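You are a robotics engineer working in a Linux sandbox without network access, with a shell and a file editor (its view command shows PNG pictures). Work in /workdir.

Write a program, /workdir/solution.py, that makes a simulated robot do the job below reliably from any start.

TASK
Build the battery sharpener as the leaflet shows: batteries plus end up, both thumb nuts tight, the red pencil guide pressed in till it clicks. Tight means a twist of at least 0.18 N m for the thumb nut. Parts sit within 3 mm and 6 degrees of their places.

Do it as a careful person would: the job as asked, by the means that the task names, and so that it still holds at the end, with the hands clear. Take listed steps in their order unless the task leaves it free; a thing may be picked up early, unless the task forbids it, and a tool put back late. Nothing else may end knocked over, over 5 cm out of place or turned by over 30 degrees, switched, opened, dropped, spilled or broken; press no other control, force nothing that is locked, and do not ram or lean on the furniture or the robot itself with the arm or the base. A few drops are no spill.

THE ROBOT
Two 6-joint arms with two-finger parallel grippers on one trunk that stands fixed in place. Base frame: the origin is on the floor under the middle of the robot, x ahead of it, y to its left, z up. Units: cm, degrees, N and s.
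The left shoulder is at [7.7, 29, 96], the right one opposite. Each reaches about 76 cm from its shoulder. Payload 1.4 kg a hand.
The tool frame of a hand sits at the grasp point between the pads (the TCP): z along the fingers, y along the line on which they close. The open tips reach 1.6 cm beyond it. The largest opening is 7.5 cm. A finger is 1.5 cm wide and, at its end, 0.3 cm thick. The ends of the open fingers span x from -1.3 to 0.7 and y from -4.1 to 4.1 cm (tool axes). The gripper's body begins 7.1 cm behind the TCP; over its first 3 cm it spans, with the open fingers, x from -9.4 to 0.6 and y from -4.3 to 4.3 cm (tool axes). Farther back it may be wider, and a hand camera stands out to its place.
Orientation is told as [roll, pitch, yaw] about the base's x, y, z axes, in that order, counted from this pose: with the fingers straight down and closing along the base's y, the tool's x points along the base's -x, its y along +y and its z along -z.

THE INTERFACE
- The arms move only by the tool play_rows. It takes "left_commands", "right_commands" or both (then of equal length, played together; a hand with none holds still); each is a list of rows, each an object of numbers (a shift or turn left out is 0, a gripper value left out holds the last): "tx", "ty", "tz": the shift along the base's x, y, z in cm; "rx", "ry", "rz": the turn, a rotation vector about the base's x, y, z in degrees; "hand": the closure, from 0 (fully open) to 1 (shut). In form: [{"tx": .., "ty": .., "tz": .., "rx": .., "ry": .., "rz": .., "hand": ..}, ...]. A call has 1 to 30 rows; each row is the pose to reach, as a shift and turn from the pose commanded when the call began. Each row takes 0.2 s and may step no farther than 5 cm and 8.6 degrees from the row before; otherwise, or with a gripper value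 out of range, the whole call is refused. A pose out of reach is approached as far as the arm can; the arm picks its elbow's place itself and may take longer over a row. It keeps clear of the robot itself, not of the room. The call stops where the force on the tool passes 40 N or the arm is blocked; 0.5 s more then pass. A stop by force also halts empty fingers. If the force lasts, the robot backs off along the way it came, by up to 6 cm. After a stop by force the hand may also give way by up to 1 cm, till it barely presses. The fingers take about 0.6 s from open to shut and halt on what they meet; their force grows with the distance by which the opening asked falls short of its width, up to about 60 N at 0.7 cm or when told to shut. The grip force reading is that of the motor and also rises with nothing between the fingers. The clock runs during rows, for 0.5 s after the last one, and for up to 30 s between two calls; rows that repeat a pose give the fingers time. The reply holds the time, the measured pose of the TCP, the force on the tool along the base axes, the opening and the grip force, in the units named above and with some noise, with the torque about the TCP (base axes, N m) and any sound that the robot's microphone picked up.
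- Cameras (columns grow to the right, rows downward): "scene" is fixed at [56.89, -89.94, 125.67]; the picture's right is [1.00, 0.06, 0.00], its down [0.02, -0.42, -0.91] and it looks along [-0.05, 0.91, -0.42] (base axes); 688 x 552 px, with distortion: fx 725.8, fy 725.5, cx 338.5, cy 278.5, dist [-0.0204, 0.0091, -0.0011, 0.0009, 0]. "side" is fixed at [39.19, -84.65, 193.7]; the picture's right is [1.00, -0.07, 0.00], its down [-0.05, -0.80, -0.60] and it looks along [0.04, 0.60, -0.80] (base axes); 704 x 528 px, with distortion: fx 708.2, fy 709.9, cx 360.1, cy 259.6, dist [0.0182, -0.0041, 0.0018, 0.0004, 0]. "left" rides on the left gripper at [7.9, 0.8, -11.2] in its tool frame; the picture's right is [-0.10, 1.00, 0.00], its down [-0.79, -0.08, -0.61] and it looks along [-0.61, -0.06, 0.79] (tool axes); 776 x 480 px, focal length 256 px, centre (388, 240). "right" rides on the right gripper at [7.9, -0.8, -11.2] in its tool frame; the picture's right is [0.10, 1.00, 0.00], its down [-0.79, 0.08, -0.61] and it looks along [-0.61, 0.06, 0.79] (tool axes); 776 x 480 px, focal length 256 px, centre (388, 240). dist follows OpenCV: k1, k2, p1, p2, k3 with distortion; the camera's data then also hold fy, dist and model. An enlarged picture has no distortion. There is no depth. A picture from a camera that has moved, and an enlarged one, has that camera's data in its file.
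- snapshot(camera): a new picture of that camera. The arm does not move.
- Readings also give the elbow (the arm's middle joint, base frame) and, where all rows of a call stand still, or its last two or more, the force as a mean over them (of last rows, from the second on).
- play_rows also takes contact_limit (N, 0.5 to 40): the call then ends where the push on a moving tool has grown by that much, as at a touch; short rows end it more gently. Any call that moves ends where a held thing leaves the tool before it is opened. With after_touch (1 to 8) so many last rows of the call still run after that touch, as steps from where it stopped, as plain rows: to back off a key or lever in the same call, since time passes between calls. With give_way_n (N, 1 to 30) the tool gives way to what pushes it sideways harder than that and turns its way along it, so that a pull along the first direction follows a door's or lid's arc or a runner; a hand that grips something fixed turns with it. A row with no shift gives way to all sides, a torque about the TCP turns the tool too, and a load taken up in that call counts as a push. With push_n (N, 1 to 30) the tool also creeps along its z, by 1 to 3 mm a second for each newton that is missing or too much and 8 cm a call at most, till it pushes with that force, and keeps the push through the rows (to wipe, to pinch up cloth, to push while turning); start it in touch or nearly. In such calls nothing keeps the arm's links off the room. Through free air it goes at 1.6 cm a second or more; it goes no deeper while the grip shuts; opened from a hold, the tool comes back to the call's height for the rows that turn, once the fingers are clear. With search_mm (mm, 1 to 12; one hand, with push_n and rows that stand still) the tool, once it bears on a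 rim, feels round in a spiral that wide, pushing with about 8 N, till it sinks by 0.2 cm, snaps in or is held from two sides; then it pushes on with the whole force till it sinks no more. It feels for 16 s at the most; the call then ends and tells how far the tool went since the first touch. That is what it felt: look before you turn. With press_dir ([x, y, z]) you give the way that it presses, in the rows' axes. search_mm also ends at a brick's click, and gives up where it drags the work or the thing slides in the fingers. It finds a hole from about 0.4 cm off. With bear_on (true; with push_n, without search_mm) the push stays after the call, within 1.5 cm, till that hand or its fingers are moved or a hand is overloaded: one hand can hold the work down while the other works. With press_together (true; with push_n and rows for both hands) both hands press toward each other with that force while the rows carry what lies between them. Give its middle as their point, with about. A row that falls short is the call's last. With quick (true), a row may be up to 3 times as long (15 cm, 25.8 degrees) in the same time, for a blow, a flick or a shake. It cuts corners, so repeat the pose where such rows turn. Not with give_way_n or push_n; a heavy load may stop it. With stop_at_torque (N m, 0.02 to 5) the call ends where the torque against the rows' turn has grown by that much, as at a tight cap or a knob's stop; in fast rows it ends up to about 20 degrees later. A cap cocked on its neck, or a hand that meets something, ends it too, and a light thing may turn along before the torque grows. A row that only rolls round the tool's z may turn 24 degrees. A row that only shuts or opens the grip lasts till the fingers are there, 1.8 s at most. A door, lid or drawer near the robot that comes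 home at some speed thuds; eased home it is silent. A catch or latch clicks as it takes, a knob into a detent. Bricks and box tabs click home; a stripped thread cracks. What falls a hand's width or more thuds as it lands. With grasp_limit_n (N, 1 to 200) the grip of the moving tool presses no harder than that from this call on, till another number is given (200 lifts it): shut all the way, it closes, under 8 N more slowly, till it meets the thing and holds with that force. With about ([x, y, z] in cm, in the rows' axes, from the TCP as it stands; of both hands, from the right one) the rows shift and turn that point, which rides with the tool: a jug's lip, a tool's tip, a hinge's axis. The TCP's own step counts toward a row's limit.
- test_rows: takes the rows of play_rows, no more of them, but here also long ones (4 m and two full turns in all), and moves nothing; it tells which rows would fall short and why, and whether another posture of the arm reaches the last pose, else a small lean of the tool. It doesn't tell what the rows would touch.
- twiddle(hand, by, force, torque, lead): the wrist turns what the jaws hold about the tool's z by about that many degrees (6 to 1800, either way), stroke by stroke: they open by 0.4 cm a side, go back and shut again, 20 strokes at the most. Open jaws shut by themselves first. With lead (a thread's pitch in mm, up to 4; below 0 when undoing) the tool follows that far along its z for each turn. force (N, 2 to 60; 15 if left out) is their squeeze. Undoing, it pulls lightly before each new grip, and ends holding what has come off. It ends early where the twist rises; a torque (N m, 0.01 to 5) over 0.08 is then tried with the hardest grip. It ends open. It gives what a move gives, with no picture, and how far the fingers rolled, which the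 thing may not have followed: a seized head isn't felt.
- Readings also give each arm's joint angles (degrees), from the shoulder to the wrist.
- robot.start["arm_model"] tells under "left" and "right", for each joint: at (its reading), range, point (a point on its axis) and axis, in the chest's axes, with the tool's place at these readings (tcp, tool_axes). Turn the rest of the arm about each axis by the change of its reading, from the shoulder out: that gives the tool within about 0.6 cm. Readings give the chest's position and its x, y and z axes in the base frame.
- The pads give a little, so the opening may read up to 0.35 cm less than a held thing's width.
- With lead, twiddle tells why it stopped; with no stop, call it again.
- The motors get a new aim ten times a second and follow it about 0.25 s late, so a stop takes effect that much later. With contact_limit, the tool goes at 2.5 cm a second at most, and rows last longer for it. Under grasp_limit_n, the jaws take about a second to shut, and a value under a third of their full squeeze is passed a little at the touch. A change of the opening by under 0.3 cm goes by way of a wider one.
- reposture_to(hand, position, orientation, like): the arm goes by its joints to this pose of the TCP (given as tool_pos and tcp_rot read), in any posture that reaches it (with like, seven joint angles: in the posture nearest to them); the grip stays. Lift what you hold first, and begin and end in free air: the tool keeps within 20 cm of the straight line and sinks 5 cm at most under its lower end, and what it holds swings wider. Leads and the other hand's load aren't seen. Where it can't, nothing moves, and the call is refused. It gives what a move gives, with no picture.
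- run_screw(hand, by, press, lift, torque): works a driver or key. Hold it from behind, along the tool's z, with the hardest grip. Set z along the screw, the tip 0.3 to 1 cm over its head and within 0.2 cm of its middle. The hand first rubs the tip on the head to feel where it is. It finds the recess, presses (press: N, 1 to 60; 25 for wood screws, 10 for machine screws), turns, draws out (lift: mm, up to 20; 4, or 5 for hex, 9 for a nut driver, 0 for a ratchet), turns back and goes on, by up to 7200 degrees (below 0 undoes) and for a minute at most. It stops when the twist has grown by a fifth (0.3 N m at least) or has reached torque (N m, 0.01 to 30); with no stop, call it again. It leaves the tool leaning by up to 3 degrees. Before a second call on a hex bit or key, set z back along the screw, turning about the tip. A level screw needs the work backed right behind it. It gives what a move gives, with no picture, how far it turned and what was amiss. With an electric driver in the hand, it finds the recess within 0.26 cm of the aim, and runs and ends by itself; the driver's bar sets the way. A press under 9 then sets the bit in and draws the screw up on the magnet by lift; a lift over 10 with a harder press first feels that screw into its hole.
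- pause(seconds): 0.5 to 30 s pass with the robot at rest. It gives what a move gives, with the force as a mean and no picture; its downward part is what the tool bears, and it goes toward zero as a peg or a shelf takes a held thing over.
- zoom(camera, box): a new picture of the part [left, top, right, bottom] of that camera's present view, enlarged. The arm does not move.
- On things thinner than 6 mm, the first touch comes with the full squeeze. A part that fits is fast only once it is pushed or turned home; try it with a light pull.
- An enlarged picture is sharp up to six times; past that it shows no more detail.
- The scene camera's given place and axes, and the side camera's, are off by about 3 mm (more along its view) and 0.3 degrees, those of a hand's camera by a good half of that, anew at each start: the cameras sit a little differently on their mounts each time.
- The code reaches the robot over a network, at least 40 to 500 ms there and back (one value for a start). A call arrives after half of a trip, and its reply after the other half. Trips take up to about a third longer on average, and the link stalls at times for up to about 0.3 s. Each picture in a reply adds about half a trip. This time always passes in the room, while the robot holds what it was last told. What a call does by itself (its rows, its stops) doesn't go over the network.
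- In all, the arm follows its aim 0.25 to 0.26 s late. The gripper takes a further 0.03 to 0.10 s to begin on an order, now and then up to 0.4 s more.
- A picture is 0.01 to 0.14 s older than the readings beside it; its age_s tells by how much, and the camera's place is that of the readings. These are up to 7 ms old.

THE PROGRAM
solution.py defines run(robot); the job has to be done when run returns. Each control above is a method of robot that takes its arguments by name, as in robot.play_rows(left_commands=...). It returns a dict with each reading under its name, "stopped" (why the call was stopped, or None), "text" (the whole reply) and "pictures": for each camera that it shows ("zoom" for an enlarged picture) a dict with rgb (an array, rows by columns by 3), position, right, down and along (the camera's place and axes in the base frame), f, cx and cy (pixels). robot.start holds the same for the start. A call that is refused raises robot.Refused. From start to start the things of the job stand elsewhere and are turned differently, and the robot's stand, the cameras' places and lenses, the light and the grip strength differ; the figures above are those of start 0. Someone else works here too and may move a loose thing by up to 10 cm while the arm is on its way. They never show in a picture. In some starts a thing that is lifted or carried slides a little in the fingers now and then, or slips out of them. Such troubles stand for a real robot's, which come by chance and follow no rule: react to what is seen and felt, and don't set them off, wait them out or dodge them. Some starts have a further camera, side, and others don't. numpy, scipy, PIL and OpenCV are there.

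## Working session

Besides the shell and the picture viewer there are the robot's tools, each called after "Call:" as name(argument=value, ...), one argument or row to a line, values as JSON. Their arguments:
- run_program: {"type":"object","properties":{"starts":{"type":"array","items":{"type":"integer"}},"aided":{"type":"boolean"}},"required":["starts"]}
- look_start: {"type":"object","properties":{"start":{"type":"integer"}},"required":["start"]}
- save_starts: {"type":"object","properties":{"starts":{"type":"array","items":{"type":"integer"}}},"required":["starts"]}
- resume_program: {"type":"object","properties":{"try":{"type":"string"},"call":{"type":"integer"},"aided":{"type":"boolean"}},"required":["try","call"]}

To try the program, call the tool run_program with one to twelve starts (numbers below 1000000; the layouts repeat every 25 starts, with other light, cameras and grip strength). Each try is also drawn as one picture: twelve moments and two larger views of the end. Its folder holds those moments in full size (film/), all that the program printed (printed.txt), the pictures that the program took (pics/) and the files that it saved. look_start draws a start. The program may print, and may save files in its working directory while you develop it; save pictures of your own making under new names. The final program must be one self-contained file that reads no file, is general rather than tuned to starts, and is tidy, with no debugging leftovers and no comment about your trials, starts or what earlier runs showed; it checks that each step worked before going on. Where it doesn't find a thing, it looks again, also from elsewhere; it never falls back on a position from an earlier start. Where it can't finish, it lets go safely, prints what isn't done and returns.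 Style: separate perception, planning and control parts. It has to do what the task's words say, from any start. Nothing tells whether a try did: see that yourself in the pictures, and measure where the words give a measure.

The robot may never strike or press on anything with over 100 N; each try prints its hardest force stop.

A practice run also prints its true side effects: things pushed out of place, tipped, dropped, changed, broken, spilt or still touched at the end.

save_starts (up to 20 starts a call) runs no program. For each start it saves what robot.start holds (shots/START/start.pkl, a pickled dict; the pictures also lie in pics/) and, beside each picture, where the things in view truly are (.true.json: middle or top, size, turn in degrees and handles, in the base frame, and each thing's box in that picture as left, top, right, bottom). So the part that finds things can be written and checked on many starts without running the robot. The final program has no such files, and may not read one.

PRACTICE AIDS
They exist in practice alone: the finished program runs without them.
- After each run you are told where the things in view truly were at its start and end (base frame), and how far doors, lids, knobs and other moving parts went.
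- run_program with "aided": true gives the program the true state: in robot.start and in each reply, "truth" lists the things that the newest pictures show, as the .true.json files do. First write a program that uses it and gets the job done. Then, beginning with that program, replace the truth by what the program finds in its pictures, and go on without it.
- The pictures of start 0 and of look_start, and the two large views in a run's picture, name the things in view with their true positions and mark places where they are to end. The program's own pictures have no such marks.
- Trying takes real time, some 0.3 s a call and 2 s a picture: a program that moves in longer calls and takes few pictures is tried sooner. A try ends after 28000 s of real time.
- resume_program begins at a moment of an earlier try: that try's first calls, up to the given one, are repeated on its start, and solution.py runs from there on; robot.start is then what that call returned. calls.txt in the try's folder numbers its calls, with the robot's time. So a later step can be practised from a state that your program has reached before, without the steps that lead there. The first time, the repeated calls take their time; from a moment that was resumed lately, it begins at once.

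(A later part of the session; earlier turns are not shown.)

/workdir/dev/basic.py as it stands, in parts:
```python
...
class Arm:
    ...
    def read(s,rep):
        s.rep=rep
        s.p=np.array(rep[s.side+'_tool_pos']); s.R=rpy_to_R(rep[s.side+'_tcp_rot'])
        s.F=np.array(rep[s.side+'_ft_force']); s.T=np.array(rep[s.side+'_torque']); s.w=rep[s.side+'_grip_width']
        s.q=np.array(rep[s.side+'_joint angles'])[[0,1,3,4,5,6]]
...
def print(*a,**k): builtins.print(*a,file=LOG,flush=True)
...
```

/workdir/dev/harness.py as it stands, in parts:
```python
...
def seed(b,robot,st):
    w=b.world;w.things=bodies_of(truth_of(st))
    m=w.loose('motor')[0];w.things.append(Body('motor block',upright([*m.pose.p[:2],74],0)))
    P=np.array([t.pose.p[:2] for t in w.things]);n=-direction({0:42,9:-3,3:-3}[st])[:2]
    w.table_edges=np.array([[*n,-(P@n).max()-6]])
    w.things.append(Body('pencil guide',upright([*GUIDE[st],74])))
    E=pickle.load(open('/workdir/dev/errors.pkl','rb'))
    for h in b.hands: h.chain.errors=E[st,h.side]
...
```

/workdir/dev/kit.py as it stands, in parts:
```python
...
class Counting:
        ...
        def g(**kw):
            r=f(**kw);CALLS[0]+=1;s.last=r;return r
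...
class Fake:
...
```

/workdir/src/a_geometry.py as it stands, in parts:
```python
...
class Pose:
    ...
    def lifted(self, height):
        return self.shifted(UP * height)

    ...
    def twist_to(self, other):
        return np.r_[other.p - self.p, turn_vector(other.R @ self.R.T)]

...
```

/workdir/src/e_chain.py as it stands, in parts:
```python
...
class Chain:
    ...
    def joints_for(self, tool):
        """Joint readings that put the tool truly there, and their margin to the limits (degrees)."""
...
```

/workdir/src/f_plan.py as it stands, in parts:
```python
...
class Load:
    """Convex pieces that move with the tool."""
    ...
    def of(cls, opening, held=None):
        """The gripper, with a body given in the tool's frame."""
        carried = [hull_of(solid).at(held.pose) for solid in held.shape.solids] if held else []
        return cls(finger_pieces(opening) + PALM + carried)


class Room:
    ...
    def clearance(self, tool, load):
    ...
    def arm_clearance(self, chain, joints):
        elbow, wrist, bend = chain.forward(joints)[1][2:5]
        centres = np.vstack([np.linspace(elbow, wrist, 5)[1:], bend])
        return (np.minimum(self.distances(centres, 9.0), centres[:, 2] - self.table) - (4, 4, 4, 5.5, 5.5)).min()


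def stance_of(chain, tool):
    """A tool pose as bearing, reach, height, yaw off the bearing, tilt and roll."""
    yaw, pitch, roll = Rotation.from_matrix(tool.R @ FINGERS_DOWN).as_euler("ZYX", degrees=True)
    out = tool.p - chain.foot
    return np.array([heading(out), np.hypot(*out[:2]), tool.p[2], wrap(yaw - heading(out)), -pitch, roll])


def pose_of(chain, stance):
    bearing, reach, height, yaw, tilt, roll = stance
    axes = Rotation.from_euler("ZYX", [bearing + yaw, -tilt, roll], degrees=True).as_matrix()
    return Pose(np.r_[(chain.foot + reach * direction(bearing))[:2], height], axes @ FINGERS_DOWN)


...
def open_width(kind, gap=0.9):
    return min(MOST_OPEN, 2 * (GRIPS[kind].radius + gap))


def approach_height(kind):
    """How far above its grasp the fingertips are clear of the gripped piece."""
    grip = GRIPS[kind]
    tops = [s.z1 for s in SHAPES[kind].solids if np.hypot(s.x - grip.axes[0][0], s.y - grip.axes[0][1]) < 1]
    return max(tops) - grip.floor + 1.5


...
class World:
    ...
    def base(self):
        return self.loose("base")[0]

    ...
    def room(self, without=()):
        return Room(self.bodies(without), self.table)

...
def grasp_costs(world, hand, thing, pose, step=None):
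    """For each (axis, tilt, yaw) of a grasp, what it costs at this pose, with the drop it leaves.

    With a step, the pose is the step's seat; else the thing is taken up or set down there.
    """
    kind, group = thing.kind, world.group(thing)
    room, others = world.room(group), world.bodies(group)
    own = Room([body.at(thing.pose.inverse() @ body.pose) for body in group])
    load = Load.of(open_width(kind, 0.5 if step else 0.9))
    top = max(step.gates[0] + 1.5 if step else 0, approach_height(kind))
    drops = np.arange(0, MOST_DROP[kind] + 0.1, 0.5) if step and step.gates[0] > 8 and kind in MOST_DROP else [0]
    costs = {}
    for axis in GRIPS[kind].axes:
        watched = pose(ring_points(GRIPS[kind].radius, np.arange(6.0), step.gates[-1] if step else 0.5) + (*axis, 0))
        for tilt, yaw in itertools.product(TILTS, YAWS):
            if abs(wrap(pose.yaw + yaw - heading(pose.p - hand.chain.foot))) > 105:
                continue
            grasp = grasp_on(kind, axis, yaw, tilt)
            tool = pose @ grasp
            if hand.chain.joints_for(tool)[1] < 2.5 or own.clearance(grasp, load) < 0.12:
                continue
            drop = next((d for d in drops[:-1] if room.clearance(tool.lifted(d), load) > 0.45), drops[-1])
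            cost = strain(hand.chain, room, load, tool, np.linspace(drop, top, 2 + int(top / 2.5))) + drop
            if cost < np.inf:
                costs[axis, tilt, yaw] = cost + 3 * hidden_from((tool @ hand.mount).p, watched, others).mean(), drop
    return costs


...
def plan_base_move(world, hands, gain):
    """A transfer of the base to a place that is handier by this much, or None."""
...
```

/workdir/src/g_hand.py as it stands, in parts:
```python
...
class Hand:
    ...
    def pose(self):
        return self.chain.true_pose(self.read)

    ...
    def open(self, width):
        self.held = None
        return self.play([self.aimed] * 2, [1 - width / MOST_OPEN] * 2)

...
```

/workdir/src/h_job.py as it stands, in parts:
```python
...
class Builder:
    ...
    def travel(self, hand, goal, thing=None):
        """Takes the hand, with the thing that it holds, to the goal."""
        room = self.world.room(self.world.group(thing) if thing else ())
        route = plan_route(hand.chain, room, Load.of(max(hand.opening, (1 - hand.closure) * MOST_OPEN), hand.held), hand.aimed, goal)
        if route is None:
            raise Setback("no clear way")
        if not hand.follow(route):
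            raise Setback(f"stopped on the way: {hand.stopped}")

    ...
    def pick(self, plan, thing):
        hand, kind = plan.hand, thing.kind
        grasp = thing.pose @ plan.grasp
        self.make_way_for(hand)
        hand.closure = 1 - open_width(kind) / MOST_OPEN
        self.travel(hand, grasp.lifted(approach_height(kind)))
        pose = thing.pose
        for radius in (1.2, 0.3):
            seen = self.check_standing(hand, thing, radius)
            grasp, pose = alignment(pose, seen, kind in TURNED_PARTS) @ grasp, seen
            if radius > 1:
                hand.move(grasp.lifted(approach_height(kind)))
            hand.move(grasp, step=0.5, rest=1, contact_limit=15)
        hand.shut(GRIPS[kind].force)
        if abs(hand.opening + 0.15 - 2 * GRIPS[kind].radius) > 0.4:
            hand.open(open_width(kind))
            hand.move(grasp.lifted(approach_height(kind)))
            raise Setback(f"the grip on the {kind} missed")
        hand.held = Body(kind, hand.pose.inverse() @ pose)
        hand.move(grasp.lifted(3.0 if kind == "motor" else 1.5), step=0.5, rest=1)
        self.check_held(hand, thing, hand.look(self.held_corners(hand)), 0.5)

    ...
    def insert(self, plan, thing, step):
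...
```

Call:
run_program(
  starts=[9,3],
)

```text
start 9: the program ran to its end; ended at 4 s after 1 calls; force stops 0; side effects: none; picture: runs/007_start9/film.png
truly, at the start (base frame, cm): sharpener base middle [56.8, 1.9, 80.0], turned -90.0 degrees; drive gear middle [39.5, 11.0, 75.7], turned -117.0 degrees; idler gear middle [43.7, 21.4, 74.8], turned -128.0 degrees; spacer middle [48.6, 10.6, 75.0], turned -106.0 degrees; spacer middle [62.8, 20.5, 75.0], turned -57.0 degrees; spacer middle [67.4, 21.1, 75.0], turned -70.0 degrees; gear deck middle [64.0, 32.1, 74.9], turned -78.0 degrees; motor middle [51.6, 43.2, 77.8], turned -99.0 degrees; cutter head middle [50.9, -11.0, 77.0], turned -101.0 degrees; shavings cup middle [44.5, -20.5, 76.7], turned -119.0 degrees; ring gear middle [46.4, -28.9, 74.7], turned -88.0 degrees; battery middle [57.7, -12.6, 76.5], turned -64.0 degrees; battery middle [52.8, -22.7, 76.5], turned -87.0 degrees; sharpener hood middle [65.0, -25.9, 79.4], turned -89.0 degrees; thumb nut middle [53.4, -30.2, 74.7], turned -115.0 degrees; thumb nut middle [53.2, -38.4, 74.7], turned -91.0 degrees
truly, at the end (base frame, cm): sharpener base middle [56.8, 1.9, 80.0], turned -90.0 degrees; drive gear middle [39.5, 11.0, 75.7], turned -117.0 degrees; idler gear middle [43.7, 21.4, 74.8], turned -128.0 degrees; spacer middle [48.6, 10.6, 75.0], turned -106.0 degrees; spacer middle [62.8, 20.5, 75.0], turned -57.0 degrees; spacer middle [67.4, 21.1, 75.0], turned -70.0 degrees; gear deck middle [64.0, 32.1, 74.9], turned -78.0 degrees; motor middle [51.6, 43.2, 77.8], turned -99.0 degrees; cutter head middle [50.9, -11.0, 77.0], turned -101.0 degrees; shavings cup middle [44.5, -20.5, 76.7], turned -119.0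 degrees; ring gear middle [46.4, -28.9, 74.7], turned -88.0 degrees; battery middle [57.7, -12.6, 76.5], turned -64.0 degrees; battery middle [52.8, -22.7, 76.5], turned -87.0 degrees; sharpener hood middle [65.0, -25.9, 79.4], turned -89.0 degrees; thumb nut middle [53.4, -30.2, 74.7], turned -115.0 degrees; thumb nut middle [53.2, -38.4, 74.7], turned -91.0 degrees
^^^^^^^^^^^^^^^^^^
  File "/workdir/src/h_job.py", line 79, in pick
    self.travel(hand, grasp.lifted(approach_height(kind)))
    ~~~~~~~~~~~^^^^^^^^^^^^^^^^^^^^^^^^^^^^^^^^^^^^^^^^^^^
  File "/workdir/src/h_job.py", line 31, in travel
    raise Setback("no clear way")
g_hand.Setback: no clear way

start 3: the program ran to its end; ended at 9 s after 1 calls; force stops 0; side effects: none; picture: runs/007_start3/film.png
truly, at the start (base frame, cm): sharpener base middle [51.5, -9.6, 80.0], turned -76.0 degrees; drive gear middle [39.7, 5.0, 75.7], turned -84.0 degrees; idler gear middle [29.5, 6.3, 74.8], turned -66.0 degrees; spacer middle [46.0, 6.5, 75.0], turned -82.0 degrees; spacer middle [48.5, 18.3, 75.0], turned -74.0 degrees; spacer middle [35.0, 23.2, 75.0], turned -91.0 degrees; gear deck middle [61.3, 19.5, 74.9], turned -73.0 degrees; motor middle [48.3, 31.7, 77.8], turned -106.0 degrees; cutter head middle [30.4, -19.5, 77.0], turned -62.0 degrees; shavings cup middle [32.7, -34.0, 76.7], turned -69.0 degrees; ring gear middle [33.6, -45.9, 74.7], turned -79.0 degrees; battery middle [57.2, -24.4, 76.5], turned -121.0 degrees; battery middle [45.0, -23.7, 76.5], turned -123.0 degrees; sharpener hood middle [57.3, -38.8, 79.4], turned -74.0 degrees; thumb nut middle [44.4, -34.9, 74.7], turned -78.0 degrees; thumb nut middle [44.4, -45.3, 74.7], turned -71.0 degrees
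truly, at the end (base frame, cm): sharpener base middle [51.5, -9.6, 80.0], turned -76.0 degrees; drive gear middle [39.7, 5.0, 75.7], turned -84.0 degrees; idler gear middle [29.5, 6.3, 74.8], turned -66.0 degrees; spacer middle [46.0, 6.5, 75.0], turned -82.0 degrees; spacer middle [48.5, 18.3, 75.0], turned -74.0 degrees; spacer middle [35.0, 23.2, 75.0], turned -91.0 degrees; gear deck middle [61.3, 19.5, 74.9], turned -73.0 degrees; motor middle [48.3, 31.7, 77.8], turned -106.0 degrees; cutter head middle [30.4, -19.5, 77.0], turned -62.0 degrees; shavings cup middle [32.7, -34.0, 76.7], turned -69.0 degrees; ring gear middle [33.6, -45.9, 74.7], turned -79.0 degrees; battery middle [57.2, -24.4, 76.5], turned -121.0 degrees; battery middle [45.0, -23.7, 76.5], turned -123.0 degrees; sharpener hood middle [57.3, -38.8, 79.4], turned -74.0 degrees; thumb nut middle [44.4, -34.9, 74.7], turned -78.0 degrees; thumb nut middle [44.4, -45.3, 74.7], turned -71.0 degrees
^^^^^^^^^^^^^^^^^^
  File "/workdir/src/h_job.py", line 79, in pick
    self.travel(hand, grasp.lifted(approach_height(kind)))
    ~~~~~~~~~~~^^^^^^^^^^^^^^^^^^^^^^^^^^^^^^^^^^^^^^^^^^^
  File "/workdir/src/h_job.py", line 31, in travel
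    raise Setback("no clear way")
g_hand.Setback: no clear way
```

```bash
cd /workdir; cat runs/007_start9/log.txt | head -5; cat > /tmp/r.py <<'EOF'
import sys;sys.path.insert(0,'/workdir/dev')
from harness import *
b=Builder(Fake(9));seed(b,None,9);w=b.world
mv=plan_base_move(w,b.hands,3);h=mv.hand;g=(w.base.pose@mv.grasp).lifted(approach_height('base'));room=w.room();L=Load.of(7.5)
print(approach_height('base'))
for p in (h.pose,g,g.lifted(3),g.lifted(10)):
    j,m=h.chain.joints_for(p);print(stance_of(h.chain,p),room.clearance(p,L),m,room.arm_clearance(h.chain,j),pose_of(h.chain,stance_of(h.chain,p)).twist_to(p))
EOF
python3 /tmp/r.py
```

```text
[   0 c0] #### saved before step 0 at call 0
[   3 c0] == base to [43.  -4.5 74. ] -100.00 right 1.01 (20.0, 49.00000000000001)
[   6 c1]    . l 3 to [27. 42. 99.] err [-0.23  0.14 -0.12] 0.5deg F [-0.  2. -0.] T [ 0.02 -0.06  0.  ] w 7.49   
[   7 c1] Traceback (most recent call last):
  File "/workdir/dev/harness.py", line 26, in go
3.13
[ 21.86  31.09  96.36 -24.23  -3.01   1.11] 3.0 13.97717731661809 3.5 [ 0.  0.  0. -0. -0.  0.]
[25.6  57.92 80.58 -5.6  49.    0.  ] -0.7014819476460783 38.50595418063382 3.5 [ 0.  0.  0. -0. -0. -0.]
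[25.6  57.92 83.58 -5.6  49.    0.  ] -0.3333174638740357 37.797435707340334 3.5 [ 0.  0.  0. -0. -0. -0.]
[25.6  57.92 90.58 -5.6  49.    0.  ] 3.0 34.52239820452153 3.5 [ 0.  0.  0. -0. -0. -0.]
```

```bash
cd /workdir; python3 - <<'EOF'
s=open('/workdir/src/h_job.py').read()
s=s.replace("        hand.closure = 1 - open_width(kind) / MOST_OPEN\n","        hand.open(open_width(kind))\n")
s=s.replace("Load.of(max(hand.opening, (1 - hand.closure) * MOST_OPEN), hand.held)","Load.of(hand.opening, hand.held)")
open('/workdir/src/h_job.py','w').write(s)
s=open('/workdir/src/f_plan.py').read()
s=s.replace('''            if hand.chain.joints_for(tool)[1] < 2.5 or own.clearance(grasp, load) < 0.12:
                continue
''','''            if hand.chain.joints_for(tool)[1] < 2.5 or own.clearance(grasp, load) < 0.12:
                continue
            if kind == "base" and min(own.clearance(grasp.lifted(rise), load) for rise in (0.6, 2, 3.5, 6)) < 0.65:
                continue
''')
open('/workdir/src/f_plan.py','w').write(s)
EOF
sed -i 's/L=Load.of(7.5)/L=Load.of(open_width("base"));print(plan_route(h.chain,room,L,h.pose,g))/' /tmp/r.py; python3 /tmp/r.py
```

```text
Traceback (most recent call last):
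  File "/tmp/r.py", line 4, in <module>
    mv=plan_base_move(w,b.hands,3);h=mv.hand;g=(w.base.pose@mv.grasp).lifted(approach_height('base'));room=w.room();L=Load.of(open_width("base"));print(plan_route(h.chain,room,L,h.pose,g))
                                     ^^^^^^^
AttributeError: 'NoneType' object has no attribute 'hand'
```

Call:
run_program(
  starts=[9,3],
  aided=true,
)

```text
start 9: the program ran to its end; ended at 29 s after 11 calls; force stops 0; side effects: none; picture: runs/008_start9/film.png
truly, at the start (base frame, cm): sharpener base middle [56.8, 1.9, 80.0], turned -90.0 degrees; drive gear middle [39.5, 11.0, 75.7], turned -117.0 degrees; idler gear middle [43.7, 21.4, 74.8], turned -128.0 degrees; spacer middle [48.6, 10.6, 75.0], turned -106.0 degrees; spacer middle [62.8, 20.5, 75.0], turned -57.0 degrees; spacer middle [67.4, 21.1, 75.0], turned -70.0 degrees; gear deck middle [64.0, 32.1, 74.9], turned -78.0 degrees; motor middle [51.6, 43.2, 77.8], turned -99.0 degrees; cutter head middle [50.9, -11.0, 77.0], turned -101.0 degrees; shavings cup middle [44.5, -20.5, 76.7], turned -119.0 degrees; ring gear middle [46.4, -28.9, 74.7], turned -88.0 degrees; battery middle [57.7, -12.6, 76.5], turned -64.0 degrees; battery middle [52.8, -22.7, 76.5], turned -87.0 degrees; sharpener hood middle [65.0, -25.9, 79.4], turned -89.0 degrees; thumb nut middle [53.4, -30.2, 74.7], turned -115.0 degrees; thumb nut middle [53.2, -38.4, 74.7], turned -91.0 degrees
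truly, at the end (base frame, cm): sharpener base middle [56.8, 1.9, 80.0], turned -90.0 degrees; drive gear middle [39.5, 11.0, 75.7], turned -117.0 degrees; idler gear middle [54.1, 20.3, 74.8], turned -27.0 degrees; spacer middle [48.6, 10.6, 75.0], turned -106.0 degrees; spacer middle [62.8, 20.5, 75.0], turned -57.0 degrees; spacer middle [67.4, 21.1, 75.0], turned -70.0 degrees; gear deck middle [64.0, 32.1, 74.9], turned -78.0 degrees; motor middle [51.6, 43.2, 77.8], turned -99.0 degrees; cutter head middle [50.9, -11.0, 77.0], turned -101.0 degrees; shavings cup middle [44.5, -20.5, 76.7], turned -119.0 degrees; ring gear middle [46.4, -28.9, 74.7], turned -88.0 degrees; battery middle [57.7, -12.6, 76.5], turned -64.0 degrees; battery middle [52.8, -22.7, 76.5], turned -87.0 degrees; sharpener hood middle [65.0, -25.9, 79.4], turned -89.0 degrees; thumb nut middle [53.4, -30.2, 74.7], turned -115.0 degrees; thumb nut middle [53.2, -38.4, 74.7], turned -91.0 degrees
EPS[k])
              ~~~~~~~~~^^^^^^^^^^
  File "/workdir/src/h_job.py", line 184, in do_step
    self.pick(plan, thing)
    ~~~~~~~~~^^^^^^^^^^^^^
  File "/workdir/src/h_job.py", line 91, in pick
    raise Setback(f"the grip on the {kind} missed")
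g_hand.Setback: the grip on the idler gear missed

start 3: the program ran to its end; ended at 419 s after 255 calls; force stops 0; side effects: none; picture: runs/008_start3/film.png
truly, at the start (base frame, cm): sharpener base middle [51.5, -9.6, 80.0], turned -76.0 degrees; drive gear middle [39.7, 5.0, 75.7], turned -84.0 degrees; idler gear middle [29.5, 6.3, 74.8], turned -66.0 degrees; spacer middle [46.0, 6.5, 75.0], turned -82.0 degrees; spacer middle [48.5, 18.3, 75.0], turned -74.0 degrees; spacer middle [35.0, 23.2, 75.0], turned -91.0 degrees; gear deck middle [61.3, 19.5, 74.9], turned -73.0 degrees; motor middle [48.3, 31.7, 77.8], turned -106.0 degrees; cutter head middle [30.4, -19.5, 77.0], turned -62.0 degrees; shavings cup middle [32.7, -34.0, 76.7], turned -69.0 degrees; ring gear middle [33.6, -45.9, 74.7], turned -79.0 degrees; battery middle [57.2, -24.4, 76.5], turned -121.0 degrees; battery middle [45.0, -23.7, 76.5], turned -123.0 degrees; sharpener hood middle [57.3, -38.8, 79.4], turned -74.0 degrees; thumb nut middle [44.4, -34.9, 74.7], turned -78.0 degrees; thumb nut middle [44.4, -45.3, 74.7], turned -71.0 degrees
truly, at the end (base frame, cm): sharpener base middle [32.1, -5.9, 80.0], turned -90.0 degrees; drive gear middle [32.1, -1.5, 77.3], turned -110.0 degrees; idler gear middle [32.1, -5.4, 76.4], turned -31.0 degrees; spacer middle [32.1, 2.3, 76.6], turned -131.0 degrees; spacer middle [35.7, -8.3, 76.6], turned -108.0 degrees; spacer middle [28.5, -8.3, 76.6], turned -162.0 degrees; gear deck middle [32.1, -3.4, 78.5], turned -90.0 degrees; motor middle [48.3, 31.7, 77.8], turned -106.0 degrees; cutter head middle [30.4, -19.5, 77.0], turned -62.0 degrees; shavings cup middle [32.7, -34.0, 76.7], turned -69.0 degrees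; ring gear middle [33.6, -45.9, 74.7], turned -79.0 degrees; battery middle [57.2, -24.4, 76.5], turned -121.0 degrees; battery middle [45.0, -23.7, 76.5], turned -123.0 degrees; sharpener hood middle [57.3, -38.8, 79.4], turned -74.0 degrees; thumb nut middle [44.4, -34.9, 74.7], turned -78.0 degrees; thumb nut middle [44.4, -45.3, 74.7], turned -71.0 degrees
```

```bash
cd /workdir; cat runs/008_start9/log.txt | cut -c1-200 | head -16; grep -n "" runs/008_start3/log.txt | cut -d: -f2- | cut -c1-230 | sed -n 1,95p
```

```text
[   0 c0] #### saved before step 0 at call 0
[   9 c0] == idler gear direct left 5.46 [-8. 42.] [-50.  42.] 0
[  14 c1]    . r 17 to [ 27. -42.  99.] err [ 0.14  0.11 -0.04] 0.2deg F [ 5. -2.  1.] T [-0.05  0.    0.03] w 7.49   
[  15 c2]    . l 2 to [27.7  44.72 96.11] err [-0.02  0.04  0.  ] 0.1deg F [-0. -0. -0.] T [-0.06 -0.03 -0.04] w 3.04   
[  18 c3]    . l 20 to [42.96 21.5  78.77] err [-0.02  0.04 -0.17] 0.4deg F [0. 1. 2.] T [-0.02  0.06 -0.03] w 3.04   
[  21 c4] standing idler gear q 0.80 267 shift [-0.41  0.12 -0.43] lean 0.83 1
[  22 c5]    . l 1 to [42.59 21.62 78.35] err [ 0.11 -0.01 -0.15] 0.3deg F [ 1. -0.  3.] T [-0.01  0.05 -0.02] w 3.04   
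[  22 c6]    . l 6 to [42.59 21.62 76.02] err [-0.06 -0.04  0.03] 0.2deg F [-0. -0.  2.] T [-0.01  0.02  0.04] w 3.04 {'contact_limit': 15}  
[  24 c7] standing idler gear q 0.68 267 shift [-0.27  0.03 -0.38] lean 1.23 2
[  24 c8]    . l 2 to [42.33 21.65 76.08] err [ 0.04  0.02 -0.15] 0.2deg F [-1.  1. -2.] T [ 0.    0.   -0.01] w 3.04 {'contact_limit': 15}  
[  26 c9]    . l 3 to [42.33 21.65 76.08] err [ 0.06  0.04 -0.14] 0.2deg F [-0.  0. -0.] T [ 0.05 -0.04 -0.04] w 0.00 {'grasp_limit_n': 30}  
[  27 c10]    . l 2 to [42.34 21.65 76.08] err [ 0.03 -0.03 -0.13] 0.2deg F [ 0.  0. -1.] T [0.   0.03 0.01] w 3.10   
[  28 c11]    . l 2 to [42.33 21.65 78.41] err [-0.03  0.12 -0.18] 0.3deg F [ 1. -1. -3.] T [-0.02 -0.1   0.06] w 3.10   
[  28 c11] Traceback (most recent call last):
  File "/workdir/dev/harness.py", line 26, in go
    save(b,k);b.do_step(STEPS[k])
[   1 c0] #### saved before step 0 at call 0
[   4 c0] == base to [35.5 -9.  74. ] -70.00 right 0.48 (-16.0, 7.0)
[   8 c1]    . l 24 to [27.   42.01 99.  ] err [0.07 0.12 0.01] 0.5deg F [2. 1. 0.] T [0.05 0.03 0.02] w 7.53   
[   9 c2]    . r 2 to [ 30.43 -25.36  96.77] err [0.01 0.   0.01] 0.0deg F [ 2. -1.  1.] T [-0.03 -0.01  0.01] w 5.09   
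[  12 c3]    . r 21 to [ 50.75 -16.48  80.78] err [0.04 0.   0.2 ] 0.3deg F [ 0. -1.  1.] T [-0.01 -0.02  0.06] w 5.09   
[  15 c4] standing base q 0.82 417 shift [-0.03  0.28 -0.23] lean 0.45 1
[  16 c5]    . r 1 to [ 50.76 -16.17  80.61] err [-0.01  0.07  0.1 ] 0.3deg F [-5. -2.  0.] T [ 0.   -0.03  0.03] w 5.09   
[  18 c6]    . r 8 to [ 50.76 -16.17  77.48] err [0.03 0.05 0.08] 0.3deg F [-0. -1.  1.] T [-0.01 -0.03  0.04] w 5.09 {'contact_limit': 15}  
[  19 c7] standing base q 0.78 376 shift [ 0.06 -0.   -0.31] lean 0.47 2
[  19 c8]    . r 2 to [ 50.82 -16.18  77.39] err [-0.01  0.01  0.04] 0.3deg F [-3. -1.  1.] T [0.02 0.06 0.01] w 5.09 {'contact_limit': 15}  
[  21 c9]    . r 3 to [ 50.81 -16.18  77.4 ] err [0.06 0.06 0.06] 0.1deg F [-1. -0.  1.] T [-0.11  0.19  0.  ] w 3.27 {'grasp_limit_n': 60}  
[  22 c10]    . r 4 to [ 50.82 -16.18  78.89] err [-0.19 -0.56 -0.6 ] 1.8deg F [-0.  0. -8.] T [-0.33 -0.06 -0.03] w 3.27   
[  23 c11] held base q 0.77 351 change [ 0.02  0.03  0.04 -0.08  0.08 -0.08] pinch [-3.69  2.15  2.74] 3
[  27 c12]    . r 15 to [ 35.52 -15.87  79.27] err [ 0.09 -0.71 -0.21] 2.1deg F [-0.  0. -6.] T [-0.41 -0.14 -0.07] w 3.27   
[  28 c13] held base q 0.78 351 change [-0.    0.    0.    0.01  0.02 -0.03] pinch [-3.69  2.15  2.74] 4
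[  29 c14]    . r 1 to [ 35.51 -15.88  78.37] err [ 0.05 -0.74 -0.14] 2.2deg F [ 1.  0. -5.] T [-0.42 -0.11 -0.04] w 3.27   
[  30 c15]    . r 5 to [ 35.51 -15.88  77.52] err [-0.02 -0.79  0.29] 2.1deg F [ 0. -2. -2.] T [ 0.28 -0.03 -0.03] w 3.27 {'contact_limit': 8} stopped in row 4 (right hand): the force on the tool changed by as much as was asked; t
[  31 c16]    . r 2 to [ 35.49 -16.67  77.81] err [0.05 0.05 0.05] 0.0deg F [-0. -0. -0.] T [-0.03 -0.01 -0.01] w 4.27   
[  32 c17]    . r 4 to [ 35.49 -16.67  80.94] err [-0.05  0.03 -0.05] 0.1deg F [ 0.  0. -2.] T [ 0.02 -0.01  0.02] w 4.27   
[  33 c18] standing base q 0.80 421 shift [ 0.08 -0.11 -0.25] lean 0.60 5
[  37 c18] == idler gear direct right 1.78 [54.  0.] [110.   0.] 0
[  40 c19]    . r 2 to [ 35.48 -16.67  80.94] err [-0.09  0.01  0.04] 0.1deg F [-0. -1. -1.] T [ 0.01 -0.03 -0.02] w 3.08   
[  43 c20]    . r 29 to [29.44  6.22 78.83] err [0.13 0.14 0.22] 0.2deg F [-1. -0.  2.] T [-0.01 -0.01 -0.04] w 3.08   
[  45 c21] standing idler gear q 0.75 239 shift [-0.1   0.35 -0.39] lean 0.54 6
[  45 c22]    . r 1 to [29.32  6.55 78.44] err [0.06 0.02 0.23] 0.2deg F [-2. -4.  1.] T [-0.03  0.    0.02] w 3.08   
[  46 c23]    . r 6 to [29.32  6.55 76.11] err [0.05 0.12 0.23] 0.2deg F [0. 1. 1.] T [-0.02  0.01  0.  ] w 3.08 {'contact_limit': 15}  
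[  47 c24] standing idler gear q 0.64 272 shift [-0.1   0.07 -0.41] lean 0.52 7
[  48 c25]    . r 2 to [29.22  6.64 76.09] err [0.07 0.09 0.2 ] 0.2deg F [-1. -2.  2.] T [-0.03  0.03  0.01] w 3.08 {'contact_limit': 15}  
[  49 c26]    . r 3 to [29.21  6.64 76.09] err [0.13 0.07 0.31] 0.1deg F [ 0. -0.  1.] T [0.08 0.05 0.  ] w 1.21 {'grasp_limit_n': 30} stopped in row 3 (right hand): the held thing left the tool; the commanded pose is now the meas
[  51 c27]    . r 4 to [29.22  6.64 77.59] err [ 0.   0.  -0.2] 0.2deg F [ 1.  2. -1.] T [ 0.06 -0.01  0.01] w 1.18   
[  52 c28] held idler gear q 0.73 167 change [ 0.04 -0.14 -0.08 -0.21  0.05  0.64] pinch [ 0.07 -0.08  1.24] 8
[  57 c29]    . r 24 to [35.27 -9.53 81.44] err [-0.03  0.05 -0.03] 0.2deg F [-0. -1.  1.] T [-0.01 -0.01 -0.08] w 1.18   
[  60 c30]    . r 11 to [35.27 -9.53 80.84] err [ 0.01  0.06 -0.09] 0.2deg F [ 1.  2. -0.] T [-0.02  0.04  0.  ] w 1.18   
[  61 c32] held idler gear q 0.68 166 change [ 0.04 -0.   -0.04 -0.04  1.21 -0.04] pinch [ 0.08 -0.08  1.2 ] 9
[  62 c32] seat q 0.78 488 base shift [ 0.13  0.17 -0.13 -0.43 -0.37 -0.13] OFF [ 0.05 -0.18  2.61] lean 0.73 yaw 55.04 10
[  65 c33]    . r 11 to [35.41 -9.46 80.23] err [ 0.06 -0.01 -0.06] 0.3deg F [-1. -1.  1.] T [ 0.   -0.01  0.03] w 1.18   
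[  67 c35] held idler gear q 0.65 166 change [ 0.   -0.   -0.    0.01 -0.01 -0.  ] pinch [ 0.08 -0.08  1.2 ] 11
[  67 c35] seat q 0.76 487 base shift [-0.02 -0.   -0.17 -0.39 -0.26 -0.05] OFF [0.1  0.05 2.07] lean 0.41 yaw 55.01 12
[  70 c36]    . r 11 to [35.34 -9.39 80.16] err [0.1  0.06 0.02] 0.2deg F [ 1.  2. -1.] T [ 0.03  0.02 -0.02] w 1.18   
[  72 c38] held idler gear q 0.66 166 change [-0.01  0.    0.01  0.05 -0.04  0.01] pinch [ 0.08 -0.08  1.21] 13
[  72 c38] seat q 0.78 498 base shift [ 0.02 -0.   -0.17 -0.38 -0.24 -0.02] OFF [-0.05  0.04  2.07] lean 0.13 yaw 54.98 14
[  75 c39]    . r 11 to [35.32 -9.46 80.09] err [ 0.05  0.05 -0.11] 0.4deg F [1. 1. 1.] T [ 0.    0.03 -0.01] w 1.18   
[  76 c41] held idler gear q 0.67 166 change [ 0.01 -0.   -0.02  0.03  0.06  0.02] pinch [ 0.09 -0.08  1.19] 15
[  77 c41] seat q 0.76 472 base shift [-0.    0.02 -0.18 -0.4  -0.34  0.07] OFF [ 0.03 -0.06  1.88] lean 0.04 yaw 54.94 16
[  79 c42]    . r 11 to [35.37 -9.42 80.21] err [ 0.04  0.05 -0.08] 0.1deg F [1. 1. 0.] T [-0.02 -0.04  0.03] w 1.18   
[  81 c44] held idler gear q 0.70 167 change [-0.    0.    0.   -0.03 -0.01 -0.01] pinch [ 0.09 -0.08  1.19] 17
[  81 c44] seat q 0.77 479 base shift [-0.05  0.03 -0.18 -0.36 -0.23  0.05] OFF [ 0.07 -0.01  2.01] lean 0.25 yaw 54.79 18
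[  84 c45]    . r 11 to [35.33 -9.35 80.2 ] err [-0.03  0.01 -0.11] 0.3deg F [ 1.  1. -1.] T [0.   0.02 0.  ] w 1.18   
[  87 c46]    . r 9 to [35.33 -9.35 78.99] err [ 0.06 -0.03  0.07] 0.1deg F [0. 0. 2.] T [-0.05 -0.01  0.  ] w 1.18 {'contact_limit': 10}  
[  89 c48] held idler gear q 0.66 166 change [-0.   -0.    0.01  0.07 -0.01  0.03] pinch [ 0.08 -0.08  1.2 ] 19
[  89 c48] seat q 0.77 444 base shift [ 0.04 -0.06 -0.22 -0.34 -0.28 -0.25] OFF [-0.07 -0.03  0.97] lean 0.05 yaw 54.98 20
[  91 c49]    . r 5 to [35.33 -9.36 77.92] err [ 0.12 -0.04  0.15] 0.3deg F [-0. -0.  2.] T [-0.05  0.    0.01] w 1.18 {'contact_limit': 10}  
[  93 c51] held idler gear q 0.65 166 change [ 0.    0.   -0.01 -0.05 -0.09 -0.02] pinch [ 0.09 -0.08  1.19] 21
[  93 c51] seat q 0.77 420 base shift [ 0.01 -0.04 -0.26 -0.34 -0.29 -0.05] OFF [-0.06 -0.01  0.07] lean 0.20 yaw 55.01 22
[  95 c52]    . r 2 to [35.32 -9.36 77.92] err [ 0.03 -0.04  0.09] 0.3deg F [ 0. -0.  2.] T [-0.04  0.01  0.04] w 2.29   
[  95 c53]    . r 3 to [35.32 -9.36 80.25] err [-0.01 -0.02 -0.21] 0.2deg F [ 1.  1. -1.] T [ 0.03 -0.01  0.  ] w 2.29   
[  95 c53] #### saved before step 1 at call 53
[ 100 c53] == drive gear direct right 0.06 [46.  7.] [40.  7.] 0
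[ 103 c54]    . r 2 to [35.32 -9.36 80.25] err [ 0.01  0.1  -0.14] 0.1deg F [ 2.  2. -1.] T [0.03 0.   0.  ] w 3.40   
[ 106 c55]    . r 21 to [39.55  4.84 80.7 ] err [0.08 0.01 0.02] 0.3deg F [1. 0. 1.] T [-0.04  0.01  0.  ] w 3.40   
[ 107 c56] standing drive gear q 0.77 327 shift [-0.19  0.29 -0.26] lean 0.45 23
[ 108 c57]    . r 1 to [39.35  5.15 80.44] err [0.09 0.04 0.07] 0.5deg F [ 3.  2. -1.] T [-0.01  0.06  0.06] w 3.40   
[ 110 c58]    . r 10 to [39.35  5.15 76.44] err [0.03 0.08 0.08] 0.4deg F [-0. -1.  1.] T [0.   0.01 0.02] w 3.40 {'contact_limit': 15}  
[ 111 c59] standing drive gear q 0.67 324 shift [-0.08  0.08 -0.24] lean 0.63 24
[ 112 c60]    . r 2 to [39.28  5.24 76.46] err [0.02 0.06 0.07] 0.4deg F [ 0. -2.  1.] T [0.01 0.04 0.03] w 3.40 {'contact_limit': 15}  
[ 114 c61]    . r 3 to [39.27  5.24 76.46] err [ 0.04  0.07 -0.01] 0.2deg F [4. 4. 2.] T [-0.03  0.08  0.02] w 1.50 {'grasp_limit_n': 30}  
[ 115 c62]    . r 4 to [39.28  5.24 77.96] err [ 0.01 -0.02 -0.33] 0.2deg F [ 0.  1. -2.] T [ 0.05 -0.06  0.  ] w 1.50   
[ 116 c63] held drive gear q 0.74 229 change [ 0.02 -0.06  0.    0.3   0.16  0.04] pinch [ 0.02 -0.08  1.21] 25
[ 120 c64]    . r 14 to [34.05 -5.8  81.5 ] err [-0.01  0.12  0.12] 0.2deg F [-0. -0.  1.] T [-0.01 -0.02  0.02] w 1.50   
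[ 122 c65]    . r 11 to [34.05 -5.8  80.9 ] err [ 0.03  0.09 -0.05] 0.1deg F [1. 0. 0.] T [0.   0.01 0.01] w 1.50   
[ 125 c67] held drive gear q 0.74 227 change [ 0.01  0.   -0.01  0.01  0.02  0.01] pinch [ 0.03 -0.08  1.2 ] 26
[ 125 c67] seat q 0.82 599 base shift [-0.18 -0.07 -0.19 -0.64  0.05  0.3 ] OFF [-0.05  0.27  2.81] lean 0.70 yaw -22.36 27
[ 127 c68]    . r 11 to [33.82 -5.91 80.2 ] err [0.02 0.06 0.04] 0.5deg F [1. 1. 0.] T [ 0.02 -0.02  0.02] w 1.50   
[ 129 c70] held drive gear q 0.74 227 change [ 0.    0.   -0.   -0.02 -0.01  0.01] pinch [ 0.03 -0.08  1.2 ] 28
[ 129 c70] seat q 0.80 570 base shift [ 0.03 -0.05 -0.21 -0.67  0.08 -0.11] OFF [-0.06 -0.07  2.19] lean 0.42 yaw -22.34 29
[ 131 c71]    . r 11 to [33.89 -5.93 80.11] err [-0.01  0.14  0.01] 0.4deg F [ 2.  1. -1.] T [-0.01 -0.01  0.  ] w 1.50   
[ 133 c73] held drive gear q 0.74 227 change [-0.    0.    0.01 -0.02 -0.03  0.01] pinch [ 0.03 -0.08  1.2 ] 30
[ 134 c73] seat q 0.80 582 base shift [-0.01  0.08 -0.19 -0.66  0.03  0.13] OFF [0.01 0.02 2.06] lean 0.28 yaw -22.38 31
[ 137 c74]    . r 8 to [33.89 -5.94 78.95] err [-0.06  0.13  0.04] 0.3deg F [1. 1. 1.] T [-0.01  0.03  0.01] w 1.50 {'contact_limit': 10}  
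[ 139 c76] held drive gear q 0.75 227 change [ 0.    0.   -0.01 -0.03  0.05 -0.01] pinch [ 0.03 -0.08  1.2 ] 32
[ 140 c76] seat q 0.81 557 base shift [-0.06  0.02 -0.24 -0.71  0.13  0.03] OFF [ 0.02 -0.02  1.  ] lean 0.06 yaw -22.39 33
[ 142 c77]    . r 5 to [33.89 -5.94 77.85] err [-0.01  0.07  0.12] 0.3deg F [3. 3. 4.] T [-0.16  0.13 -0.02] w 1.50 {'contact_limit': 10}  
[ 144 c79] held drive gear q 0.72 226 change [-0.    0.    0.    0.01  0.   -0.  ] pinch [ 0.03 -0.08  1.2 ] 34
[ 144 c79] seat q 0.81 523 base shift [ 0.04 -0.06 -0.31 -0.74  0.15 -0.04] OFF [ 0.01 -0.    0.02] lean 0.15 yaw -22.41 35
[ 146 c80]    . r 2 to [33.88 -5.94 77.85] err [-0.24  0.31  0.11] 1.2deg F [0. 1. 5.] T [-0.05  0.11 -0.03] w 2.63   
[ 147 c81]    . r 6 to [33.88 -5.95 81.85] err [-0.22 -0.03 -0.17] 0.7deg F [ 1.  2. -2.] T [0.04 0.02 0.  ] w 2.63   
[ 147 c81] #### saved before step 2 at call 81
[ 151 c81] == base to [32.5 -4.5 74. ] -90.00 right 1.19 (-10.160482100336992, 6.999999999981644)
[ 153 c82]    . r 2 to [33.88 -5.95 81.85] err [-0.18 -0.   -0.08] 0.4deg F [ 1.  1. -1.] T [0. 0. 0.] w 5.07   
[ 155 c83]    . r 21 to [ 35.44 -16.91  80.78] err [-0.11 -0.06  0.07] 0.3deg F [-5. -2.  2.] T [-0.03  0.04  0.  ] w 5.07   
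[ 157 c84] standing base q 0.80 395 shift [ 0.09 -0.15 -0.34] lean 0.71 36
[ 157 c85]    . r 1 to [ 35.53 -17.02  80.51] err [-0.1  -0.    0.03] 0.4deg F [-6. -1.  1.] T [-0.01  0.05 -0.06] w 5.07   
[ 158 c86]    . r 8 to [ 35.53 -17.02  77.38] err [0.09 0.08 0.04] 0.5deg F [-1.  0.  1.] T [-0.01  0.03  0.02] w 5.07 {'contact_limit': 15}  
[ 159 c87] standing base q 0.77 355 shift [-0.05  0.06 -0.48] lean 0.79 37
[ 160 c88]    . r 2 to [ 35.51 -16.96  77.25] err [ 0.07  0.04 -0.  ] 0.4deg F [ 0. -0.  2.] T [-0.01  0.08  0.03] w 5.07 {'contact_limit': 15}  
```

```bash
cd /workdir; cat > dev/brief.sh <<'EOF'
#!/bin/bash
# brief.sh run [from_call]
grep -v "^\[.*\]    \. " $1/log.txt | grep -v "held \|standing\|####" | sed -e 's/base shift \[[^]]*\]//' | awk -v f=${2:-0} '{c=$0; sub(/^\[ *[0-9]+ c/,"",c); if (c+0>=f || $0 !~ /^\[/) print}' | cut -c1-${3:-150}
EOF
chmod +x dev/brief.sh; dev/brief.sh runs/008_start3 81; grep "stopped\|sound" runs/008_start3/log.txt | cut -c1-330; tail -22 runs/008_start3/log.txt | cut -c1-200
```

```text
[ 151 c81] == base to [32.5 -4.5 74. ] -90.00 right 1.19 (-10.160482100336992, 6.999999999981644)
[ 186 c98] == spacer direct left 1.92 [-32.  14.] [-80.  14.] 0
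[ 215 c113] seat q 0.79 240  OFF [-0.21  0.17  3.57] lean 0.75 yaw -39.99 45
[ 220 c116] seat q 0.75 249  OFF [ 0.07 -0.08  3.19] lean 0.33 yaw -40.15 47
[ 225 c119] seat q 0.79 245  OFF [-0.02 -0.07  3.25] lean 0.62 yaw -40.18 49
[ 232 c122] seat q 0.77 248  OFF [-0.06 -0.04  3.11] lean 0.43 yaw -40.33 51
[ 259 c125] seat q 0.78 246  OFF [0.11 0.03 3.31] lean 0.31 yaw -40.29 53
[ 279 c129] seat q 0.76 194  OFF [-0.02  0.02  1.96] lean 0.24 yaw -40.29 55
[ 292 c132] seat q 0.66 186  OFF [-0.03  0.12 -0.04] lean 1.08 yaw -41.19 57
[ 302 c134] == spacer direct left 3.45 [-14.  14.] [-49.  14.] 2.50
[ 389 c148] seat q 0.77 549  OFF [-0.37  0.11 11.3 ] lean 0.54 yaw -19.13 62
[ 393 c151] seat q 0.78 545  OFF [-0.06 -0.03 10.86] lean 0.12 yaw -19.15 64
[ 398 c154] seat q 0.78 545  OFF [-0.06 -0.08 10.78] lean 0.33 yaw -19.27 66
[ 402 c157] seat q 0.77 544  OFF [ 0.01  0.03 10.8 ] lean 0.15 yaw -19.30 68
[ 405 c160] seat q 0.76 546  OFF [ 0.01  0.03 10.54] lean 0.08 yaw -19.32 70
[ 405 c160] NOT IN, search
[ 415 c161] time: 267.8
left_tool_pos: [35.42, -8.18, 80.87]
left_tcp_rot: [-0.9, -13.7, -47.4]
left_ft_force: [-0.8, 0.2, 0.4]
left_mean force: [0.22, -0.62, 1.46]
left_torque: [0.03, -0.01, -0.02]
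left_grip_width: 1.3
left_grasp_force: 31.1
left_joint angles: [52.1, 51.2, 0.0, 69.3, 45.7, 90.2, 4.5]
left_elbow: [19.89, 12.25, 112.53]
right_tool_pos: [27.27, -42.86, 98.73]
right_tcp_rot: [-3.4, -5.5, 3.1]
right_ft_force: [-0.1, 0.2, -0.4]
right_mean force: [-1.25, 0.54, -0.7]
right_torque: [0.02, -0.04, 0.01]
right_grip_width: 4.26
right_grasp_force: 0.1
right_joint angles: [-26.0, -2.9, 0.0, 105.1, 71.3, 90.3, -29.0]
right_elbow: [6.53, -30.19, 122.58]
left joints allow a turn about the tool's z of: [120.0, -110.0]
chest position: [0.0, 0.01, 96.01]
chest axes: [[1.0, 0.0, 0.0], [0.0, 1.0, 0.0], [0.0, 0.0, 1.0]]
[ 417 c163] seat q 0.78 675  OFF [0.01 0.05 2.84] lean 0.11 yaw -19.34 72
[ 420 c166] seat q 0.78 690  OFF [0.02 0.06 2.4 ] lean 0.21 yaw -19.41 74
[ 430 c168] == spacer direct left 3.45 [-11.  14.] [-60.  14.] 2.50
[ 460 c182] seat q 0.80 790  OFF [-0.02 -0.05 11.1 ] lean 0.32 yaw -49.64 79
[ 465 c185] seat q 0.79 800  OFF [ 0.06  0.06 10.97] lean 0.30 yaw -49.64 81
[ 471 c188] seat q 0.79 804  OFF [-0.07  0.   10.83] lean 0.17 yaw -49.72 83
[ 477 c191] seat q 0.80 796  OFF [-0.   -0.08 10.84] lean 0.17 yaw -49.84 85
[ 483 c194] seat q 0.80 801  OFF [ 0.04 -0.   10.93] lean 0.21 yaw -49.86 87
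[ 488 c197] seat q 0.81 809  OFF [ 0.   -0.02  9.8 ] lean 0.07 yaw -49.87 89
[ 496 c200] seat q 0.75 410  OFF [0.02 0.03 2.51] lean 0.35 yaw -50.00 91
[ 504 c202] == gear deck [44.5 19.5 74. ] left 1.50 [-13.  28.] [-30.  28.] 0
[ 538 c220] == gear deck direct left 1.50 [-9.  7.] [-10.   7.] 0.00
[ 563 c234] seat q 0.77 669  OFF [-0.11 -0.06  9.1 ] lean 0.19 yaw 0.20 101
[ 569 c237] seat q 0.76 657  OFF [0.06 0.02 8.91] lean 0.15 yaw 0.28 103
[ 574 c240] seat q 0.76 655  OFF [-0.    0.05  8.92] lean 0.31 yaw -0.23 105
[ 579 c243] seat q 0.77 651  OFF [ 0.07 -0.04  8.93] lean 0.22 yaw -0.25 107
[ 585 c246] seat q 0.77 670  OFF [-0.09  0.02  8.86] lean 0.14 yaw 0.35 109
[ 594 c250] seat q 0.77 610  OFF [-0.09 -0.06  7.72] lean 0.67 yaw -0.02 111
[ 601 c253] seat q 0.81 542  OFF [-0.03  0.03  0.08] lean 0.23 yaw 0.08 113
[  30 c15]    . r 5 to [ 35.51 -15.88  77.52] err [-0.02 -0.79  0.29] 2.1deg F [ 0. -2. -2.] T [ 0.28 -0.03 -0.03] w 3.27 {'contact_limit': 8} stopped in row 4 (right hand): the force on the tool changed by as much as was asked; the commanded pose now lies on the row's line, as far along as the tool got 
[  49 c26]    . r 3 to [29.21  6.64 76.09] err [0.13 0.07 0.31] 0.1deg F [ 0. -0.  1.] T [0.08 0.05 0.  ] w 1.21 {'grasp_limit_n': 30} stopped in row 3 (right hand): the held thing left the tool; the commanded pose is now the measured one 
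[ 177 c95]    . r 5 to [ 30.22 -11.    77.42] err [-0.39 -1.01  0.4 ] 2.8deg F [-0.  0. -4.] T [ 0.07 -0.06  0.  ] w 3.29 {'contact_limit': 8} stopped in row 2 (right hand): the force on the tool changed by as much as was asked; the commanded pose now lies on the row's line, as far along as the tool got 
[ 403 c158]    . l 8 to [35.48 -8.27 87.89] err [0.12 0.24 0.75] 0.6deg F [ 4. -7. -0.] T [-0.04 -0.05  0.05] w 1.30 {'contact_limit': 10} stopped in row 3 (left hand): the force on the tool changed by as much as was asked; the commanded pose now lies on the row's line, as far along as the tool got 
[ 532 c217]    . l 5 to [43.94 15.65 75.96] err [-0.22  0.05  0.14] 0.6deg F [1. 0. 2.] T [ 0.03 -0.07  0.01] w 3.44 {'contact_limit': 8} stopped in row 5 (left hand): the force on the tool changed by as much as was asked; the commanded pose now lies on the row's line, as far along as the tool got 
[ 567 c235]    . l 11 to [31.89 -7.42 89.07] err [-0.05 -0.16 -0.15] 0.3deg F [ 0.  0. -1.] T [-0.03  0.04 -0.02] w 3.34   
[ 569 c237] held gear deck q 0.80 425 change [ 0.   -0.   -0.    0.03  0.02 -0.03] pinch [-0.22  0.08  0.81] 102
[ 569 c237] seat q 0.76 657 base shift [-0.02  0.04  0.14 -0.25  0.04 -0.  ] OFF [0.06 0.02 8.91] lean 0.15 yaw 0.28 103
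[ 572 c238]    . l 11 to [31.84 -7.35 89.07] err [ 0.01 -0.09 -0.11] 0.2deg F [ 2. -3. -1.] T [-0.04 -0.01  0.  ] w 3.34   
[ 574 c240] held gear deck q 0.80 425 change [ 0.   -0.    0.    0.   -0.01 -0.01] pinch [-0.22  0.08  0.81] 104
[ 574 c240] seat q 0.76 655 base shift [ 0.05  0.01  0.15 -0.24  0.04  0.07] OFF [-0.    0.05  8.92] lean 0.31 yaw -0.23 105
[ 576 c241]    . l 11 to [31.81 -7.36 89.03] err [-0.07 -0.2  -0.06] 0.3deg F [-0. -0. -2.] T [-0.06  0.03  0.02] w 3.34   
[ 579 c243] held gear deck q 0.80 423 change [ 0.    0.   -0.    0.01 -0.01 -0.01] pinch [-0.22  0.08  0.81] 106
[ 579 c243] seat q 0.77 651 base shift [-0.01 -0.01  0.15 -0.27  0.05  0.01] OFF [ 0.07 -0.04  8.93] lean 0.22 yaw -0.25 107
[ 583 c244]    . l 11 to [31.87 -7.28 89.01] err [ 0.03 -0.09 -0.09] 0.3deg F [-2.  3. -3.] T [-0.08  0.   -0.02] w 3.34   
[ 585 c246] held gear deck q 0.81 424 change [ 0.   -0.    0.   -0.02  0.02 -0.03] pinch [-0.22  0.08  0.82] 108
[ 585 c246] seat q 0.77 670 base shift [ 0.02  0.04  0.16 -0.25  0.09  0.04] OFF [-0.09  0.02  8.86] lean 0.14 yaw 0.35 109
[ 588 c247]    . l 11 to [31.82 -7.35 89.06] err [-0.04 -0.14 -0.09] 0.3deg F [-3.  2. -1.] T [-0.03  0.03 -0.01] w 3.34   
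[ 591 c248]    . l 8 to [31.82 -7.35 87.89] err [-0.07 -0.08 -0.04] 0.2deg F [ 2. -3. -0.] T [-0.04  0.03  0.01] w 3.34 {'contact_limit': 10}  
[ 593 c250] held gear deck q 0.80 416 change [ 0.   -0.   -0.01  0.06 -0.02 -0.02] pinch [-0.22  0.08  0.81] 110
[ 594 c250] seat q 0.77 610 base shift [-0.07 -0.04  0.18 -0.12  0.28 -0.09] OFF [-0.09 -0.06  7.72] lean 0.67 yaw -0.02 111
[ 599 c251]    . l 22 to [31.82 -7.35 80.07] err [-0.   -0.09 -0.01] 0.2deg F [-0.  0.  1.] T [0.07 0.03 0.  ] w 3.34 {'contact_limit': 10}  
[ 601 c253] held gear deck q 0.79 362 change [ 0.01 -0.   -0.01 -0.01  0.02 -0.04] pinch [-0.21  0.08  0.8 ] 112
[ 601 c253] seat q 0.81 542 base shift [-0.    0.04  0.1  -0.48  0.07 -0.01] OFF [-0.03  0.03  0.08] lean 0.23 yaw 0.08 113
[ 604 c254]    . l 2 to [31.82 -7.35 80.07] err [-0.01 -0.03 -0.09] 0.1deg F [ 1. -2.  0.] T [ 0.01 -0.03  0.01] w 4.47   
[ 605 c255]    . l 12 to [31.82 -7.35 88.97] err [-0.08 -0.1  -0.14] 0.4deg F [ 4. -5. -1.] T [-0.08 -0.05 -0.02] w 4.47   
[ 605 c255] #### saved before step 6 at call 255
```

View /workdir/runs/008_start3/film.png

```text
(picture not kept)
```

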